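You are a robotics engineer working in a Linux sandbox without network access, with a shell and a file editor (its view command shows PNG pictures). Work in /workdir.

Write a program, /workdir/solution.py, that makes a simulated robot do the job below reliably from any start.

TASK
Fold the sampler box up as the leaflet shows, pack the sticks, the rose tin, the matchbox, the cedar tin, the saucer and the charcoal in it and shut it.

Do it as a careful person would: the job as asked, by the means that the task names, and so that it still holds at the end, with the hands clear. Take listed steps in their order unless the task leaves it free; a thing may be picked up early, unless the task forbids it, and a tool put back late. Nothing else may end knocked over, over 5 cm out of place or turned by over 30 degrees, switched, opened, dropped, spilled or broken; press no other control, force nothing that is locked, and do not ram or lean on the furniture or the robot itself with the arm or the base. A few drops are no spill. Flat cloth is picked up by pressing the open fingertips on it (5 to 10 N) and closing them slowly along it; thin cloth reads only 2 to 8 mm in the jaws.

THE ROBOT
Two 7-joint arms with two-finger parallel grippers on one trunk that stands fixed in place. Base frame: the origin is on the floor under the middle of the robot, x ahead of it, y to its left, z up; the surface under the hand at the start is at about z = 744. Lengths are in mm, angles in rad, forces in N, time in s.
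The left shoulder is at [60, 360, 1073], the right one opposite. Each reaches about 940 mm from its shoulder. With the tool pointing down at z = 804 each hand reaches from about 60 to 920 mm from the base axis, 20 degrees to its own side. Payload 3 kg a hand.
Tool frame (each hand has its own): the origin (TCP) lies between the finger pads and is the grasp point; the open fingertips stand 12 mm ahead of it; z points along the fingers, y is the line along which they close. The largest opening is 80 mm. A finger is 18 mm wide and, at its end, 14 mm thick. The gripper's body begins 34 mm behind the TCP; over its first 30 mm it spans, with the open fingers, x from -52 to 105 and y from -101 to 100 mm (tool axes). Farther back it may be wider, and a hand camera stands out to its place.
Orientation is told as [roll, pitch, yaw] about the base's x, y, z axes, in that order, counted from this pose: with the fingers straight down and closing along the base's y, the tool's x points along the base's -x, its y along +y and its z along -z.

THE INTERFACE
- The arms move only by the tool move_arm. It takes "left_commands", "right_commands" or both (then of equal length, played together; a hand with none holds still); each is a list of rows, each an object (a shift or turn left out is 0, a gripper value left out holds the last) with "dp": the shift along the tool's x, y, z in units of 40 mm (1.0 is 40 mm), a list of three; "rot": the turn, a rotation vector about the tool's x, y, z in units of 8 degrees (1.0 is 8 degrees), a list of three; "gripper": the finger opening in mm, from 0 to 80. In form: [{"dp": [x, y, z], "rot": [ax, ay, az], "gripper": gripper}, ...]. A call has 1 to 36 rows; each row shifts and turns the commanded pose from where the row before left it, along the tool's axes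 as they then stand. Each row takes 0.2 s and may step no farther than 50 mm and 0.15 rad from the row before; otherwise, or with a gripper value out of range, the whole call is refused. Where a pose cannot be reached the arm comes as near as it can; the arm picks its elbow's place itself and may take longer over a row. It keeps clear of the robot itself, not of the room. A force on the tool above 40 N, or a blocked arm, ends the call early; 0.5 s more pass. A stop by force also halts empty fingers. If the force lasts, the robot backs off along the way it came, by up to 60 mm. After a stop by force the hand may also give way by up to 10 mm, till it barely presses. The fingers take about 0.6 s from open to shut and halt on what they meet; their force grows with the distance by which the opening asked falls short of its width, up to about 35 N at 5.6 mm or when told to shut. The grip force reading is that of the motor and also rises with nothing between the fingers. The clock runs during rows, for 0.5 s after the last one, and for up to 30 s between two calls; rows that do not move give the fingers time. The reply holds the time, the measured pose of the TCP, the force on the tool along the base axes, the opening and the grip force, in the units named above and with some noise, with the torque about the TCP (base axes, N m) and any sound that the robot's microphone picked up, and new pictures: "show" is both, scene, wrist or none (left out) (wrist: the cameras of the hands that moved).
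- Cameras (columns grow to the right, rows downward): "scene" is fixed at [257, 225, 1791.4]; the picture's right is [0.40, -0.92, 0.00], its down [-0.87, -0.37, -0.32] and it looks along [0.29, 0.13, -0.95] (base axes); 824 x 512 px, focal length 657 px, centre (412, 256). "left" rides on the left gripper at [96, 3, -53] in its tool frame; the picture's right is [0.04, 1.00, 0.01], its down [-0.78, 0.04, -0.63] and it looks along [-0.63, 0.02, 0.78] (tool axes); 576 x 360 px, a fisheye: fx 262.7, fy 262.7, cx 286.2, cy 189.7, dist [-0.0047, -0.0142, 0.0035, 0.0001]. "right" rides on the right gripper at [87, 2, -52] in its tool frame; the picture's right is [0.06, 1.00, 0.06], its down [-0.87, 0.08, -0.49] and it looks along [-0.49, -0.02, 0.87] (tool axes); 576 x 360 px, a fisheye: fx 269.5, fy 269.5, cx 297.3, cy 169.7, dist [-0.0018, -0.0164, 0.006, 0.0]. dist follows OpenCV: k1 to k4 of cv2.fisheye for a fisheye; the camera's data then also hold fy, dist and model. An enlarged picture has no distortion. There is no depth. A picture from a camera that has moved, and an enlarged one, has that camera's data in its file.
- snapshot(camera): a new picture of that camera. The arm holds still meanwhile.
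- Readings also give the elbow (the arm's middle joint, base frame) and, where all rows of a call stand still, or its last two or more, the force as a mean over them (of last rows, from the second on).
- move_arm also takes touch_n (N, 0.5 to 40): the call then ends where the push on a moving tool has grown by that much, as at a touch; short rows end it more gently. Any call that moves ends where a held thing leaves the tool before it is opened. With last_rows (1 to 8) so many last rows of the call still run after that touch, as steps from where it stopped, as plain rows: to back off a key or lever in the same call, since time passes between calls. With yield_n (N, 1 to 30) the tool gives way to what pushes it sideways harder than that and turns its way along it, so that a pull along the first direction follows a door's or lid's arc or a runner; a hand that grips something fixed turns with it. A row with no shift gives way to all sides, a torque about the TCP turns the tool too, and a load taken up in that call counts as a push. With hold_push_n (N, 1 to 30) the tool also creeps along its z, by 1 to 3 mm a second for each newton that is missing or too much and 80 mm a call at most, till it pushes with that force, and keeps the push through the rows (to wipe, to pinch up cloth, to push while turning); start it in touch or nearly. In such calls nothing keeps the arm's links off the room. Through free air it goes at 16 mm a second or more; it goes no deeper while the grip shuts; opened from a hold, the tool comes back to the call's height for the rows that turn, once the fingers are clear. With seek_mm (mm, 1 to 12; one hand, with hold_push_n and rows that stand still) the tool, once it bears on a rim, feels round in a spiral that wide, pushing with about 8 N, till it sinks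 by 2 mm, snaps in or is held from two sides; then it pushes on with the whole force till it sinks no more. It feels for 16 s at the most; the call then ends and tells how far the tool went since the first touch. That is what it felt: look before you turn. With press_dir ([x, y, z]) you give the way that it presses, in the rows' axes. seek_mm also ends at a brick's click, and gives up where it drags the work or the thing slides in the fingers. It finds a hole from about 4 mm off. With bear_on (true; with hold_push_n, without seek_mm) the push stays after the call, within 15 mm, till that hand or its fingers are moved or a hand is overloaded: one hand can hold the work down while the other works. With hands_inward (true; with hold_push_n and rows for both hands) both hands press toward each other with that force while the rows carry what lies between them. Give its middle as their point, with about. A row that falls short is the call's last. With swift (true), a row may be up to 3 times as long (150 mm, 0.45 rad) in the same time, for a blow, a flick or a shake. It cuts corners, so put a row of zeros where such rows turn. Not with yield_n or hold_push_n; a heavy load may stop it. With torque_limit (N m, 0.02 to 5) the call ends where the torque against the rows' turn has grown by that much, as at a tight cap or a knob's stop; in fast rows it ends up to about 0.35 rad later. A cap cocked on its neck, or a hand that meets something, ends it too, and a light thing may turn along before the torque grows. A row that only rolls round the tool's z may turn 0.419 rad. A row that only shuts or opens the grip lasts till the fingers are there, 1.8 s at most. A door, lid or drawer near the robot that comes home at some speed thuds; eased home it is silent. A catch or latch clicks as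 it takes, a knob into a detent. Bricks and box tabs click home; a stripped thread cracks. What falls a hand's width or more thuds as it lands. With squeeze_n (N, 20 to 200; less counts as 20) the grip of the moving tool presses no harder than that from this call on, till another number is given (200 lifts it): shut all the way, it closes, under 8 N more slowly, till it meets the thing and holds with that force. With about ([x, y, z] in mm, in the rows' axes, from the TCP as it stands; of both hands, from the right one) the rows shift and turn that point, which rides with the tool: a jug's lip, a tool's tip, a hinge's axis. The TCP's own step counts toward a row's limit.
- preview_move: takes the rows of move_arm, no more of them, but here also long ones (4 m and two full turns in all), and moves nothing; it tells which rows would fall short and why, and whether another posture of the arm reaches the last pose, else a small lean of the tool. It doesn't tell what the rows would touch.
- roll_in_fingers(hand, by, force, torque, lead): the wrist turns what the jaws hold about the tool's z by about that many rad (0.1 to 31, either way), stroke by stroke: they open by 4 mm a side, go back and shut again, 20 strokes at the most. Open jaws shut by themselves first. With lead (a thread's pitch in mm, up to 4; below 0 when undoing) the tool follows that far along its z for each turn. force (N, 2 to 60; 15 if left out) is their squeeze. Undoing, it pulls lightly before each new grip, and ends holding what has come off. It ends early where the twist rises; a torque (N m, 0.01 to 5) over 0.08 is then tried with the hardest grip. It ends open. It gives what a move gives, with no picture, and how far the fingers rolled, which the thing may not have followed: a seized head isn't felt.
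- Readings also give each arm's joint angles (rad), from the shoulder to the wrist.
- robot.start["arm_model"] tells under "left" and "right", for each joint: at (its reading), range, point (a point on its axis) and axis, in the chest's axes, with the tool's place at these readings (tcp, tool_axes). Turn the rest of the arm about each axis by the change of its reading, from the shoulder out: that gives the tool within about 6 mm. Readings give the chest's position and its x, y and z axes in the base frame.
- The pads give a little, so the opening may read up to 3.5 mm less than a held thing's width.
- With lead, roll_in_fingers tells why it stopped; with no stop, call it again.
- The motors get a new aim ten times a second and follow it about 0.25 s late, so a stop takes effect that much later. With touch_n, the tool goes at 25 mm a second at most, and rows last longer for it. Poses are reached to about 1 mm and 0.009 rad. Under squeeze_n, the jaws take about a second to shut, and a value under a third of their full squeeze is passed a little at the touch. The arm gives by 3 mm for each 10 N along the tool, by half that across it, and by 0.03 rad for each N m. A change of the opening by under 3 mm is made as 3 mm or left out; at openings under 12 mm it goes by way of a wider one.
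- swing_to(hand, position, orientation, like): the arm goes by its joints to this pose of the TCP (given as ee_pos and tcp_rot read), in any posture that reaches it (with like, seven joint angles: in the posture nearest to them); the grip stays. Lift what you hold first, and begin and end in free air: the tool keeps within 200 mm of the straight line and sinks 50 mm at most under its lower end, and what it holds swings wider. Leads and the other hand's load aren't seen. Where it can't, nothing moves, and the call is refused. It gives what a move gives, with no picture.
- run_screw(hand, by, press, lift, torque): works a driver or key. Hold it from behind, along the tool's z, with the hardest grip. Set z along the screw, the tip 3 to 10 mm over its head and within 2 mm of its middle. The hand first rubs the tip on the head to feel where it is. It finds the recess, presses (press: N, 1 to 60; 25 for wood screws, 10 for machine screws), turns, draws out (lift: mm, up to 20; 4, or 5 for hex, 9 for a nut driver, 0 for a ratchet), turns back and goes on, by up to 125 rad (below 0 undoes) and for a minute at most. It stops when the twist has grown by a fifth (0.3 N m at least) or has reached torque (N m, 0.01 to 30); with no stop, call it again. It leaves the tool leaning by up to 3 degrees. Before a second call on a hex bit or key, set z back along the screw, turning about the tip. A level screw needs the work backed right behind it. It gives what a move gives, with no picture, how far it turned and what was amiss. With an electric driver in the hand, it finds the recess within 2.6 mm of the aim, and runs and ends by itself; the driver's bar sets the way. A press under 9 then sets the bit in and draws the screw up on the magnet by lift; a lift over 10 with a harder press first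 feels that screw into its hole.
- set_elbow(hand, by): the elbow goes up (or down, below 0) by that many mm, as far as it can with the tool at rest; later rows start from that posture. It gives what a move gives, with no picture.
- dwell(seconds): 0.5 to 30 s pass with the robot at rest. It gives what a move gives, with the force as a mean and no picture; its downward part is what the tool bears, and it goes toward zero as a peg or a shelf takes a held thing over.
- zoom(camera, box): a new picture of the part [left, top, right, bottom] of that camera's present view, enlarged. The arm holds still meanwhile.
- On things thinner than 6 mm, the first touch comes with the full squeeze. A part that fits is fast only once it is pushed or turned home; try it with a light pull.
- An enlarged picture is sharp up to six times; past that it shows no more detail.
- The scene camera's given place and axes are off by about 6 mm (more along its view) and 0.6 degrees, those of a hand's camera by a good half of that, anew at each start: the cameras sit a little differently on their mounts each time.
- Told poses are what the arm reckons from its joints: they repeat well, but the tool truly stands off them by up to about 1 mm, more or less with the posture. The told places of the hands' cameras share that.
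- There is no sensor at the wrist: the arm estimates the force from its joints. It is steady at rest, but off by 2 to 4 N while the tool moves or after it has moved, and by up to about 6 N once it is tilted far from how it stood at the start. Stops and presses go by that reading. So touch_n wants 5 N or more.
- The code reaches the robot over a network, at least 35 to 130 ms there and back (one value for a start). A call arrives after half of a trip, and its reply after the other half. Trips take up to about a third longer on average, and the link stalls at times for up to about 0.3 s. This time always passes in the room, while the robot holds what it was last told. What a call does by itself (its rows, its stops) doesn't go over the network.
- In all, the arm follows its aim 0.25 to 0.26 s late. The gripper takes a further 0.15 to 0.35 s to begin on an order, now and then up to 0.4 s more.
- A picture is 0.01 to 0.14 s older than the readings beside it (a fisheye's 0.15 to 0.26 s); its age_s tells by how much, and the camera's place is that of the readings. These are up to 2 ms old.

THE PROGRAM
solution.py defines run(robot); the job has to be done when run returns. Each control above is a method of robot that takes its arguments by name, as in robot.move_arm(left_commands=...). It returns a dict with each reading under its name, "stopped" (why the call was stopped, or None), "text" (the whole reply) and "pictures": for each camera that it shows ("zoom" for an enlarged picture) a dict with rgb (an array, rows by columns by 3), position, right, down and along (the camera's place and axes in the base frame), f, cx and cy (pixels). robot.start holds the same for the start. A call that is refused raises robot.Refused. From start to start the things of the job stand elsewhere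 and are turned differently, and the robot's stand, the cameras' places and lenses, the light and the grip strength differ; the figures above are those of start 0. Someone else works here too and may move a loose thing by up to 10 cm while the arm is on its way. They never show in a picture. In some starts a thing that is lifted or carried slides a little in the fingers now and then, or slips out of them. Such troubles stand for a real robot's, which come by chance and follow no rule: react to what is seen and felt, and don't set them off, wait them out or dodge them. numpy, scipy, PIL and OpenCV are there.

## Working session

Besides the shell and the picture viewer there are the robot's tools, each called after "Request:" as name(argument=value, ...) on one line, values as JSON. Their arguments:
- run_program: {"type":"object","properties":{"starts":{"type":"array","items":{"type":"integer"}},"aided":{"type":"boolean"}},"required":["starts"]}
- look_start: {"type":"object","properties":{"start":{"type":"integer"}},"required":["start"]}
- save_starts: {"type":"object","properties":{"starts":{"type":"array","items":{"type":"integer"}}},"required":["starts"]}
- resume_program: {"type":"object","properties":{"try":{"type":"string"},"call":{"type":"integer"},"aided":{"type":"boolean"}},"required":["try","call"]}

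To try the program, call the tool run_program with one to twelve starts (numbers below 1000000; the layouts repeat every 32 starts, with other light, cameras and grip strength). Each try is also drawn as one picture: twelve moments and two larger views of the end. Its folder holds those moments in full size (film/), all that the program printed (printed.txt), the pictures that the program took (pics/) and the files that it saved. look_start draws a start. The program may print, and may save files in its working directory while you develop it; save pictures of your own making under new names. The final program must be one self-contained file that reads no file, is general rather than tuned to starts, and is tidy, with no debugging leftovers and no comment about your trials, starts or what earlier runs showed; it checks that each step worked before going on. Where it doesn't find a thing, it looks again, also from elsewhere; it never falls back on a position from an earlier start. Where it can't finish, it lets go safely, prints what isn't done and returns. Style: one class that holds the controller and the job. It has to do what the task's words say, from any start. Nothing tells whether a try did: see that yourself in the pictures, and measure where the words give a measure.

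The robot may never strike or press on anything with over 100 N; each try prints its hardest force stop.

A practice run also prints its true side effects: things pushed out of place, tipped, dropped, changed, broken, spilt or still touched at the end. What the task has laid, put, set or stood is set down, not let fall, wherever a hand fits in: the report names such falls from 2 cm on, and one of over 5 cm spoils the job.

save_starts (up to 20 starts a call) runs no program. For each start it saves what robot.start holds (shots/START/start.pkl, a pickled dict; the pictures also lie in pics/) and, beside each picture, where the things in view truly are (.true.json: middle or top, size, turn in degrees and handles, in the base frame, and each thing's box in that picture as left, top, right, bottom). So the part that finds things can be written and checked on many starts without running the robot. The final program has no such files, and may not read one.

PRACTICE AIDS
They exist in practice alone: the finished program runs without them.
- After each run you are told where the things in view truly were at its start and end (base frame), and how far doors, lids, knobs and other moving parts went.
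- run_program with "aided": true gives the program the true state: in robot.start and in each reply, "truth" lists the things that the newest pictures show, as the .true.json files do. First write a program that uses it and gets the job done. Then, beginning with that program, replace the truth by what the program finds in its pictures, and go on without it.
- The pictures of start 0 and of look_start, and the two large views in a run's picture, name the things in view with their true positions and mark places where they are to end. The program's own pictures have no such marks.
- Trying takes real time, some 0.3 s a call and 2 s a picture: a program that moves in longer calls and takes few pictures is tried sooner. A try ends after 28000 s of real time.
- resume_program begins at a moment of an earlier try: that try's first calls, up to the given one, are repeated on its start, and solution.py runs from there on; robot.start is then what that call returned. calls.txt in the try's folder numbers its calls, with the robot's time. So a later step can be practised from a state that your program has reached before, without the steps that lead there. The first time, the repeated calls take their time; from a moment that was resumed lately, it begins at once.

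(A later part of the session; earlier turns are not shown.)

```bash
cd /workdir; wc -l src/*.py; sort -rn /tmp/p3.txt | head -5; ps aux | grep pack2 | head
```

```text
  207 src/a_model.py
  265 src/b_vision.py
  152 src/c_arm.py
  167 src/d_things.py
  318 src/e_job.py
  391 src/f_fold.py
  277 src/g_pack.py
   36 src/h_main.py
 1813 total
2.6 [('sticks', -9, 63, 0, -3, -2), ('rose', 52, -21, 23, 0, 0), ('match', -32, 17, 139, -9, -6), ('cedar', -53, -26, 26, 1, 1), ('saucer', 29, 24, 73, -1, 0), ('char', 0, -32, 3, 0, 0)]
agent     9459  0.0  0.0   4320  2612 ?        S    22:27   0:00 grep pack2
```

```bash
cd /workdir; cat src/d_things.py src/g_pack.py
```

```text
# ---------------------------------------------------------------------------------------------
# The things to pack
# ---------------------------------------------------------------------------------------------

# name: (length, width and height; length and width of the frame or rim on top; tint against the card's white)
THINGS = {
    'sticks': ((115, 26, 20), (107.4, 21.2), (0.15, 0.75)),
    'rose tin': ((48, 48, 22), (44.6, 44.6), (0.32, -0.08)),
    'matchbox': ((53, 36, 16), (48.8, 29.5), (0.44, 0.47)),
    'cedar tin': ((48, 48, 22), (44.6, 44.6), (-0.25, 0.23)),
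    'saucer': ((48, 48, 16), (41.3, 41.3), (0.0, 0.0)),
    'charcoal': ((52, 34, 20), (47.9, 27.9), (-0.23, -0.37)),
}
# name: (X and Y where it is lowered into the box; X and Y to which it is then slid; yaw).
# The places leave room for the fingers, and for the wings and the flap that come down later.
PLACES = {
    'sticks': ((-2, 58), (-2, 63), 0),
    'rose tin': ((-52, 5), (-53, 9), 21),
    'matchbox': ((41, 13), (45, 18), 140),
    'cedar tin': ((-1, -8), (-4, 1), 5),
    'saucer': ((-28, -48), (-29, -44), 73),
    'charcoal': ((35, -46), (33, -42), 90),
}


def is_round(thing):
    return thing['size'][0] == thing['size'][1]


def outline_of(thing, margin=0):
    """The thing's corners around its own middle, counterclockwise, in the base frame's axes."""
    half = vec(*thing['size'][:2]) / 2 + margin
    corners = [(cos(a), sin(a)) for a in range(0, 360, 10)] if is_round(thing) else [(1, 1), (-1, 1), (-1, -1), (1, -1)]
    return corners * half @ rz(thing['yaw'])[:2, :2].T


def thing_solid(thing, margin=0):
    return placed(prism(outline_of(thing, margin), 0, thing['size'][2] + margin), thing['foot'], np.eye(3))


def gap_to(thing, points):
    """How far points of the base frame are from the thing, seen from above."""
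    local = (points[..., :2] - thing['foot'][:2]) @ rz(thing['yaw'])[:2, :2]
    if is_round(thing):
        return np.linalg.norm(local, axis=-1) - thing['size'][0] / 2
    return np.linalg.norm(np.maximum(abs(local) - vec(*thing['size'][:2]) / 2, 0), axis=-1)


def likeness(camera, solids):
    """For each thing, how much each pixel has its colour rather than another's or the table's.

    NaN where one of the solids is in the way.
    """
    white, wood = camera['palette']
    tints = np.float32([tint for _, _, tint in THINGS.values()] + [wood - white, (0.7, -0.15)])
    distance = ((tint_of(log_colour(camera['rgb'], 1.0))[:, :, None] - np.float32(white) - tints) ** 2).sum(-1)
    weights = (distance + 0.004) ** -2.0
    pixels, sight = pixel_grid(camera, 4)
    columns, rows = pixels[cast(camera['position'], sight, solids)[0] < 0].T
    free = np.zeros(camera['rgb'].shape[:2], np.uint8)
    free[rows, columns] = 1
    weights[cv2.dilate(free, np.ones((4, 4))) == 0] = np.nan
    return dict(zip(THINGS, (weights / weights.sum(-1, keepdims=True)).transpose(2, 0, 1).copy()))


def find_thing(cameras, name, middle, span, allowed):
    """Best match (score, thing) for a thing that stands within span of middle, where allowed(points) holds."""
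    size, cell = THINGS[name][0], 2.0
    half = int(size[0] / 2 / cell) + 12
    steps = np.arange(-span - half * cell, span + half * cell + 1, cell)
    grid = middle + np.stack([*np.meshgrid(steps, steps), np.full((len(steps),) * 2, size[2] / 2)], -1)
    seen = np.array([sample(camera['likeness'][name], project(camera, grid)) for camera in cameras])
    like = np.float32((np.nansum(seen, 0) + 0.003) / (np.isfinite(seen).sum(0) + 0.01))
    feet = grid[half:-half, half:-half] - vec(0, 0, size[2] / 2)
    allowed = allowed(feet)
    best = (0.0, None)
    for yaw in range(0, 1 if size[0] == size[1] else 180, 5):
        thing = dict(name=name, size=size, yaw=yaw)
        shapes = np.zeros((3, 2 * half + 1, 2 * half + 1), np.float32)
        for shape, margin in zip(shapes, (0, 7, 17)):
            cv2.fillPoly(shape, [np.int32(16 * (outline_of(thing, margin) / cell + half))], 1.0, shift=4)
        ring = shapes[2] - shapes[1]
        scores = cv2.matchTemplate(like, shapes[0] / shapes[0].sum() - 1.5 * ring / ring.sum(), cv2.TM_CCORR) * allowed
        if scores.max() > best[0]:
            best = scores.max(), dict(thing, foot=feet.reshape(-1, 3)[scores.argmax()])
    return best


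def lines_of(thing, eye):
    """Points around the thing's foot, with their directions, along the edges and lines that show from `eye`."""
    points, directions = [], []
    for size, outermost in ((thing['size'], True), (THINGS[thing['name']][1], False)):
        corners = np.pad(outline_of(dict(thing, size=size)), ((0, 0), (0, 1)))
        for a, b in zip(corners, np.roll(corners, -1, 0)):
            count = max(1, int(np.linalg.norm(b - a) / 3))
            facing = outermost and np.cross(b - a, (0, 0, 1)) @ (eye - thing['foot'] - a) > 0
            for z in (thing['size'][2], 0)[:1 + facing]:
                points += [a + (b - a) * (k + 0.5) / count + vec(0, 0, z) for k in range(count)]
                directions += [(b - a) / np.linalg.norm(b - a)] * count
    return np.array(points), np.array(directions)


def fit_thing(camera, thing, ways=((1, 0, 0), (0, 1, 0)), reach=6, swivel=8):
    """Shifts the thing along two ways and turns it till its edges lie on those in the picture.

    Returns how clear these edges are, from 0 to 1, and the thing.
    """
    points, directions = lines_of(thing, camera['position'])
    shown = cast(camera['position'], thing['foot'] + points - camera['position'], camera['blockers'])[0] < 0
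    points, directions = points[shown], directions[shown]
    if len(points) < 10:
        return 0.0, thing
    tangents = project(camera, thing['foot'] + points + directions) - project(camera, thing['foot'] + points)
    normals = tangents[:, ::-1] * (1, -1) / np.linalg.norm(tangents, axis=1, keepdims=True)
    scale = camera['f'] / np.linalg.norm(thing['foot'] - camera['position'])
    colour = log_colour(camera['rgb'])
    best = np.zeros(3)
    for step, shifts, turns in ((1.0, reach, swivel // 2), (0.3, 4, min(swivel, 3))):
        ranges = [np.arange(-count, count + 1) * unit for count, unit in
                  ((shifts, step), (shifts, step), (0 if is_round(thing) else turns, 2 * step))]
        trials = best + np.stack(np.meshgrid(*ranges), -1).reshape(-1, 3)
        turned = points @ rotation(np.outer(np.radians(-trials[:, 2]), (0, 0, 1)))
        pixels = project(camera, (thing['foot'] + trials[:, :2] @ ways)[:, None] + turned)
        probe = normals * max(1.2, 0.7 * step * scale)
        across = np.array([sample(colour, pixels + side * probe) for side in (-1, 0, 1)])
        contrast = np.linalg.norm(np.nan_to_num(np.diff(across, axis=0)), axis=-1).sum(0)
        scores = (contrast / (contrast + 0.25)).mean(1)
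        best = trials[scores.argmax()]
    return scores.max(), dict(thing, foot=thing['foot'] + best[:2] @ ways, yaw=thing['yaw'] + best[2])


def grain(rgb):
    """The direction of the edges at each pixel, as a vector of twice their angle, which light and shade leave alone."""
    colour = log_colour(rgb, 1.4)
    across, down = cv2.Sobel(colour, -1, 1, 0), cv2.Sobel(colour, -1, 0, 1)
    strength = (across ** 2 + down ** 2).sum(-1, keepdims=True) + 0.05
    return np.stack([(across ** 2 - down ** 2).sum(-1), (2 * across * down).sum(-1)], -1) / strength


def slide_of(camera, thing, jaw_axis, rgb):
    """How far a held thing has slid, level along the pads and upward, between its camera's picture and a later one."""
    half = vec(*thing['size'][:2]) / 2 + 1
    top = lattice(np.arange(-half[0], half[0] + 0.1), np.arange(-half[1], half[1] + 0.1), (thing['size'][2] - 12,))
    middle = thing['foot'] + vec(0, 0, 12)
    top = top @ rz(thing['yaw']).T
    top = top[gap_to(thing, middle + top) < 1.5]
    then, now = np.nan_to_num(sample(grain(camera['rgb']), project(camera, middle + top[None]))), grain(rgb)
    ways = np.array([np.cross(jaw_axis, (0, 0, 1)), (0, 0, 1)])
    best = np.zeros(3)
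    for trials, every in ((lattice(range(-12, 13), range(-14, 3), range(-12, 13, 3)), 7),
                          (lattice(*[np.arange(-1.2, 1.3, 0.4)] * 2, (-1.5, 0, 1.5)), 1)):
        trials = best + trials
        points = (middle + trials[:, :2] @ ways)[:, None] + top[::every] @ rotation(np.outer(np.radians(trials[:, 2]), jaw_axis))
        match = (np.nan_to_num(sample(now, project(camera, points))) * then[:, ::every]).sum((1, 2)) / (then[:, ::every] ** 2).sum()
        best = trials[(match - abs(trials) @ (0.004, 0.004, 0.003)).argmax()]
    return best, match.max()


def find_leaflet(cameras, edge):
    """How far along the table's edge, to the left, the leaflet's right end is."""
    along, height = np.meshgrid(np.arange(-520, 100, 2.0), np.arange(10, 70, 4.0))
    points = edge[0] + np.stack([LEAFLET_FOOT + LEAFLET_SLOPE * height, along, height], -1) @ rz(edge[1]).T
    seen = np.concatenate([sample(camera['materials'], project(camera, points))[..., :2].sum(-1) for camera in cameras])
    paper = (np.nansum(seen, 0) + 0.5) / (np.isfinite(seen).sum(0) + 1)
    return along[0, np.cumsum(paper - 0.5).argmin()]



    # ----- Packing ----------------------------------------------------------------------------

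    def may_stand(self, points):
        depth, along, _ = np.moveaxis(self.on_table(points), -1, 0)
        return ((depth > 0) & (depth < TABLE_DEPTH - 10) & (along > self.leaflet - TABLE_END) & (along < self.station + 350)
                & ((depth < LEAFLET_FOOT - 10) | (along < self.leaflet - 10)))

    def thing_camera(self, hand):
        camera, = self.cameras([self.view(hand)])
        return dict(camera, likeness=likeness(camera, camera['blockers'] + box_solids(self.box)))

    def spot_things(self, names):
        """Looks over the table, from one place after another, till it has seen these things."""
        middle = (self.leaflet - TABLE_END + self.station - 150) / 2
        self.park('left')
        for name in names:
            self.things.pop(name, None)
        for depth, along, yaw in ((260, 0, 0), (130, 30, 90), (300, 0, 150), (130, 200, 90)):
            point = self.table_point(depth, middle + along, 290)
            self.travel('right', self.within_reach('right', (point, rz(self.edge[1] + yaw) @ DOWN, None)))
            self.grip('right', 80, hold=1)
            camera = self.thing_camera('right')
            for name in set(names) - set(self.things):
                score, thing = find_thing([camera], name, self.table_point(260, middle + 100), 400, self.may_stand)
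                if score > 0.45:
                    self.things[name] = fit_thing(camera, thing)[1]
            if set(names) <= set(self.things):
                return
        raise Setback('not seen: ' + ', '.join(name for name in names if name not in self.things))

    def obstacles(self, but):
        return self.walls() + box_solids(self.box) + [thing_solid(thing) for name, thing in self.things.items() if name != but]

    def grasp(self, thing, twist, lean):
        """The pose that holds the thing; `twist` is the hand's yaw against the thing's."""
        return (thing['foot'] + vec(0, 0, 6 + TIP * cos(lean) + 4 * abs(sin(lean))),
                rz(thing['yaw'] + twist) @ ry(lean) @ DOWN, None)

    def room_for(self, pose, opening, obstacles):
        """The hand's least gap to anything, where a gap at its body counts for half."""
        body = pose[0] + BODY_POINTS @ pose[1].T
        return min(least_gap(finger_points(pose, opening), obstacles), least_gap(body, obstacles) / 2,
                   (body[:, 2].min() - self.box['z']) / 2 - 2)

    def grasps(self, thing, upright):
        """Ways to take the thing, the best first: hand, twist, lean, the width between the pads and the opening."""
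        obstacles, found = self.obstacles(thing['name']), []
        for hand in HANDS:
            toward = thing['foot'] - self.arms[hand]['point'][0]
            natural = math.degrees(math.atan2(toward[1], toward[0])) - 70 * self.arms[hand]['side']
            for twist in range(0, 360, 15 if is_round(thing) else 180 if upright else 90):
                width = thing['size'][twist % 180 != 90]
                leans = [0] if upright else sorted(range(-44, 45, 4), key=abs)
                leans = [lean for lean in leans if spare_reach(self.arms[hand], self.grasp(thing, twist, lean)) > 12]
                for lean in leans[:5]:
                    for play in (24, 8):
                        room = self.room_for(self.grasp(thing, twist, lean), width + play, obstacles)
                        score = (2 * min(room, 6) + play / 4 - abs(lean) / 2 - (width - thing['size'][1]) / 2
                                 - abs(wrap(thing['yaw'] + twist - natural)) / 40 - 14 * (hand == 'left'))
                        if room > 0 and width + play <= 80:
                            found.append((score, hand, twist, lean, width, width + play))
        return [way[1:] for way in sorted(found, reverse=True)]

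    def free_places(self, thing, limit):
        """Places on the table for the thing, clear of the others and to the right of `limit`, the best first."""
        points = lattice(range(50, 290, 15), np.arange(limit - 15, self.leaflet - TABLE_END + 60, -15), (0,))
        feet = self.edge[0] + points @ rz(self.edge[1]).T
        found = []
        for yaw in (thing['yaw'], thing['yaw'] + wrap(self.edge[1] - thing['yaw'], 180)):
            corners = outline_of(dict(thing, yaw=yaw))
            rim = np.concatenate([corners + share * (np.roll(corners, 1, 0) - corners) for share in (0, 0.25, 0.5, 0.75)])
            rim = feet[:, None] + np.c_[rim, np.zeros(len(rim))]
            depth, along, _ = np.moveaxis(self.on_table(rim), -1, 0)
            gap = np.min([np.full(len(feet), 40)] + [gap_to(other, rim).min(1) for name, other in self.things.items()
                                                     if name != thing['name']], 0)
            score = 8 * gap - np.linalg.norm(feet - thing['foot'], axis=1) / 2 + points[:, 1] - abs(points[:, 0] - 150)
            found += [(score[k], dict(thing, foot=feet[k], yaw=yaw))
                      for k in np.flatnonzero((along.max(1) < limit) & (depth.min(1) > 25) & (gap > 12))]
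        return [place for _, place in sorted(found, key=lambda entry: -entry[0])]

    def carry_path(self, start, goal, thing, place):
        """Low over the other things, and higher only where a wall of the box is to be crossed."""
        ends = [raised(pose, self.box['z'] + 34 - where['foot'][2]) for pose, where in ((start, thing), (goal, place))]
        corners = [ends[0], *map(self.in_open, ends), ends[1]]
        path = [ends[0]]
        for a, b in zip(corners, corners[1:]):
            count = steps_between(a, b, 24, 7.5) * (not np.allclose(a[0], b[0]) or not np.allclose(a[1], b[1]))
            path += [between(a, b, (k + 1) / count) for k in range(count)]

        def walled(pose):
            x, y, _ = self.to_box(pose[0])
            return self.box['near side'] > 20 and max(abs(x), -y) < 135 + thing['size'][0] / 2

        return [raised(pose, 30 * walled(pose)) for pose in path]

    def reach_for(self, thing, places, upright):
        """Brings a hand above the thing, such that it can take it to one of the places."""
        obstacles, tried = self.obstacles(thing['name']), 0
        for hand, twist, lean, width, opening in self.grasps(thing, upright):
            start, options = self.grasp(thing, twist, lean), []
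            for place in places:
                if upright and is_round(thing):
                    place = dict(place, yaw=place['yaw'] - twist)
                goal = self.grasp(place, twist, lean)
                roomy = np.linalg.norm((backed(goal, WRIST_BACK)[0] - self.arms[hand]['point'][0])[:2]) > 300
                if roomy and spare_reach(self.arms[hand], goal if upright else self.grasp(place, 0, 0)) > (10 if upright else 25):
                    if upright or self.room_for(goal, width + 8, obstacles) > 2:
                        options.append((place, goal))
                if len(options) == 2:
                    break
            for place, goal in sorted(options, key=lambda option: abs(wrap(option[0]['yaw'] - thing['yaw']))):
                path = [backed(start, 90), start, *self.carry_path(start, goal, thing, place), goal]
                tried += 1
                if tried < 30 and self.ease(hand, path) > 0.15:
                    self.park(OTHER[hand])
                    self.travel(hand, *path, height=110)
                    self.go(hand, backed(start, 90, opening), hold=1)
                    return hand, twist, lean, width, place
        return None

    def carry(self, name, places_for, upright):
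        """Takes a thing to the best of places_for(thing) and sets it down; False if no hand can."""
        for _ in range(4):
            seen = self.things[name]
            plan = self.reach_for(seen, places_for(seen), upright)
            if not plan:
                return False
            hand, twist, lean, width, place = plan
            thing = self.look_at(hand, seen)
            if np.linalg.norm(thing['foot'] - seen['foot']) < 8 and abs(thing['yaw'] - seen['yaw']) < 8:
                break
        else:
            raise Setback(f'the {name} is not where it was seen')
        start = self.grasp(thing, twist, lean)
        self.go(hand, raised(start, 24), stride=25)
        if self.touch(hand, start):
            raise Setback(f'a finger met something beside the {name}')
        self.close_on(hand, name, width, squeeze=20)
        path = self.carry_path(start, self.grasp(place, twist, lean), thing, place)
        self.go(hand, path[0], stride=15, hold=1)
        sag = -self.offset_in_hand(hand, thing, start)[2]
        self.go(hand, *[raised(pose, max(sag, 0)) for pose in path], stride=26, hold=1)
        self.things[name] = dict(place, foot=place['foot'].copy())
        goal = self.grasp(place, twist, lean)
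        goal = goal[0] - self.offset_in_hand(hand, place, goal), goal[1], None
        self.go(hand, raised(goal, 26), stride=15)
        landed = self.touch(hand, raised(goal, 3), 7) or self.touch(hand, raised(goal, -8), 6, 1.2)
        if not landed or self.measured(hand)[0][2] > goal[0][2] + 6:
            raise Setback(f'the {name} does not come down in its place')
        self.release(hand, 6)
        self.go(hand, raised(self.aim[hand], 25), stride=10)
        self.go(hand, raised(self.aim[hand], 70), hold=1)
        return True

    def look_at(self, hand, seen):
        """Measures a thing anew, from the hand above it."""
        name, camera = seen['name'], self.thing_camera(hand)
        score, thing = find_thing([camera], name, seen['foot'], 130, self.may_stand)
        if score < 0.3:
            raise Setback(f'the {name} is gone from its place')
        thing = fit_thing(camera, thing)[1]
        thing['yaw'] = seen['yaw'] + (0 if is_round(thing) else wrap(thing['yaw'] - seen['yaw'], 180))
        self.things[name] = thing
        return thing

    def offset_in_hand(self, hand, thing, grasp):
        """How far the held thing is from where this grasp of it would have it."""
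        position, axes = self.measured(hand)
        if self.opening(hand) < thing['size'][1] - 6:
            raise Setback(f'the {thing["name"]} slipped out of the fingers')
        held = dict(thing, foot=thing['foot'] + position - grasp[0])
        camera, = self.cameras([self.view(hand)])
        found = fit_thing(camera, held, np.array([np.cross(axes[:, 1], (0, 0, 1)), (0, 0, 1)]), 10, 0)[1]
        return found['foot'] - held['foot']

    def clear_space(self):
        """Sets aside the things that lie where the blank or a finger has to go."""
        limit = min(self.station - 228, *[self.on_table(self.to_base(corner))[1] - 15
                                          for x, y in ((82, -193), (135, -140)) for corner in ((x, y, 0), (-x, y, 0))])
        self.spot_things(list(THINGS))
        for name in THINGS:
            thing = self.things[name]
            depth, along = ((thing['foot'][:2] + outline_of(thing) - self.edge[0][:2]) @ rz(self.edge[1])[:2, :2]).T
            if (along > limit)[depth < 270].any() and not self.carry(name, lambda thing: self.free_places(thing, limit - 8), False):
                raise Setback(f'the {name} is in the way and no hand can move it')
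        self.review()

    def pack(self, name):
        def in_box(thing):
            x, y, yaw = THINGS[name][2]
            return [dict(thing, foot=self.to_base((x, y, CARD)), yaw=self.box['yaw'] + yaw + half) for half in (0, 180)]

        if not self.carry(name, in_box, True):
            nearer = self.carry(name, lambda thing: self.free_places(thing, self.station - 170), False)
            if not nearer or not self.carry(name, in_box, True):
                raise Setback(f'no hand can bring the {name} into the box')
        self.packed.append(name)

    def pack_things(self):
        loose = [name for name in THINGS if name not in self.packed]
        self.spot_things(loose)
        for name in loose:
            self.pack(name)
            self.look(min(HANDS, key=lambda hand: np.linalg.norm(self.to_box(self.aim[hand][0]))))

    # ----- Shutting ---------------------------------------------------------------------------

    def under_flap(self, wall, lid, lean, opening, along=176, thick=14):
        """The left hand with its front finger behind the flap."""
        return self.pose(on_lid(wall, lid, along, -15), rx(-lean), (0, -opening / 2 - thick, TIP), opening)

    def behind_lid(self, wall, lid, along, lean, opening=80):
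        """The left hand with its front finger on the lid's outside."""
        return self.pose(on_lid(wall, lid, along, 1.5), rx(-lean), (0, opening / 2, TIP), opening)

    def astride_lid(self, lid, back, along=70):
        """The left hand with one finger on the lid and the other behind the back wall, at Y = back."""
        point = on_lid(90, lid, along, 0)
        return self.pose(point, rx(-math.degrees(math.acos((back - point[1]) / 80))), (0, -40, TIP))

    def helper(self, y, z, corner=-9):
        """The right hand, leaning away from the left one."""
        return self.pose((0, y, z), rx(42) @ rz(90), (corner, 0, TIP), 60)

    def on_flap(self, lid, flap, out):
        _, y, z = on_lid(90, lid, 163.8, 0)
        return self.helper(y + 20 * cos(lid + flap) + out * sin(lid + flap), z + 20 * sin(lid + flap) - out * cos(lid + flap))

    def lid_rising(self):
        return [self.under_flap(wall, lid, lean, opening, thick=thick) for wall, lid, lean, opening, thick in (
            (8, 14, 30, 14, 14), (20, 30, 35, 14, 14), (36, 50, 35, 25, 14), (52, 70, 35, 40, 14), (68, 90, 38, 50, 11),
            (82, 110, 40, 60, 5))]

    def lid_coming_over(self):
        return [self.behind_lid(*stage) for stage in ((89, 125, 122, 42, 64), (90, 140, 122, 42), (90, 140, 60, 41), (90, 140, 5, 40))]

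    def shutting_strokes(self):
        return [('left', [self.under_flap(2, 5, 25, 14, 205), *self.lid_rising(), *self.lid_coming_over(), self.astride_lid(185, 92)]),
                ('right', [self.helper(-84, 90, 9), self.helper(-84, 47, 9), self.helper(-140, 90), self.on_flap(159, 107, 0)])]

    def shut_lid(self):
        """Brings the lid over with the left hand; the right one holds the box, then tucks the flap in."""
        wall, lid = self.box['back wall'], self.box['back wall'] + self.box['lid']
        astride, helper, tucker = self.astride_lid, self.helper, self.on_flap
        strokes = dict(self.shutting_strokes())
        self.park('left')
        self.travel('right', *strokes['right'], beside=self.behind_lid(90, 140, 122, 42))
        self.go('right', helper(-84, 90, 9), hold=1)
        self.travel('left', *strokes['left'])
        self.grip('left', 14, hold=1)
        self.look(*HANDS)
        self.go('right', helper(-84, 90, 9), helper(-84, 56, 9), stride=15)
        self.go('right', helper(-84, 47, 9), stride=2, hold=1)
        self.go('left', self.under_flap(wall, lid, 25, 14, 205), stride=20)
        self.go('left', self.under_flap(wall, lid, 25, 14), stride=8)
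        self.go('left', *self.lid_rising(), stride=30)
        self.go('left', *self.lid_coming_over(), stride=15)
        self.go('left', astride(141, 93, 72), stride=8, hold=1)
        self.look(*HANDS, expect={'back wall': 88, 'lid': 55})
        self.go('right', helper(-86, 54, 9), stride=2)
        self.go('right', helper(-110, 60, 9), helper(-140, 90))
        self.go('left', astride(150, 90, 72), astride(159, 87, 71), stride=8)
        self.go('right', helper(-125, 120), tucker(159, 56, 20), hold=1)
        self.look(*HANDS, expect={'back wall': 88, 'lid': 72, 'flap': 56})
        self.go('right', tucker(159, 56, 2), tucker(159, 80, 0), tucker(159, 107, -3), stride=5, hold=1)
        self.move([astride(lid, 87) for lid in (163, 167, 173)],
                  [tucker(163, 107, -3), tucker(167, 107, -3), tucker(167, 95, -3)], stride=2)
        self.go('right', helper(-120, 80), helper(-200, 150))
        self.go('left', astride(176, 90), astride(185, 92), stride=2, hold=1)
        self.go('left', astride(172, 96), stride=3)
        self.go('left', self.pose((0, 130, 120), rx(-25), (0, 40, TIP)), stride=10, hold=1)
        self.look(*HANDS, expect={'back wall': 88, 'lid': 94, 'flap': 85})
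        if self.box['back wall'] + self.box['lid'] < 177:
            raise Setback('the lid does not stay shut')
        for hand in HANDS:
            self.park(hand)
```

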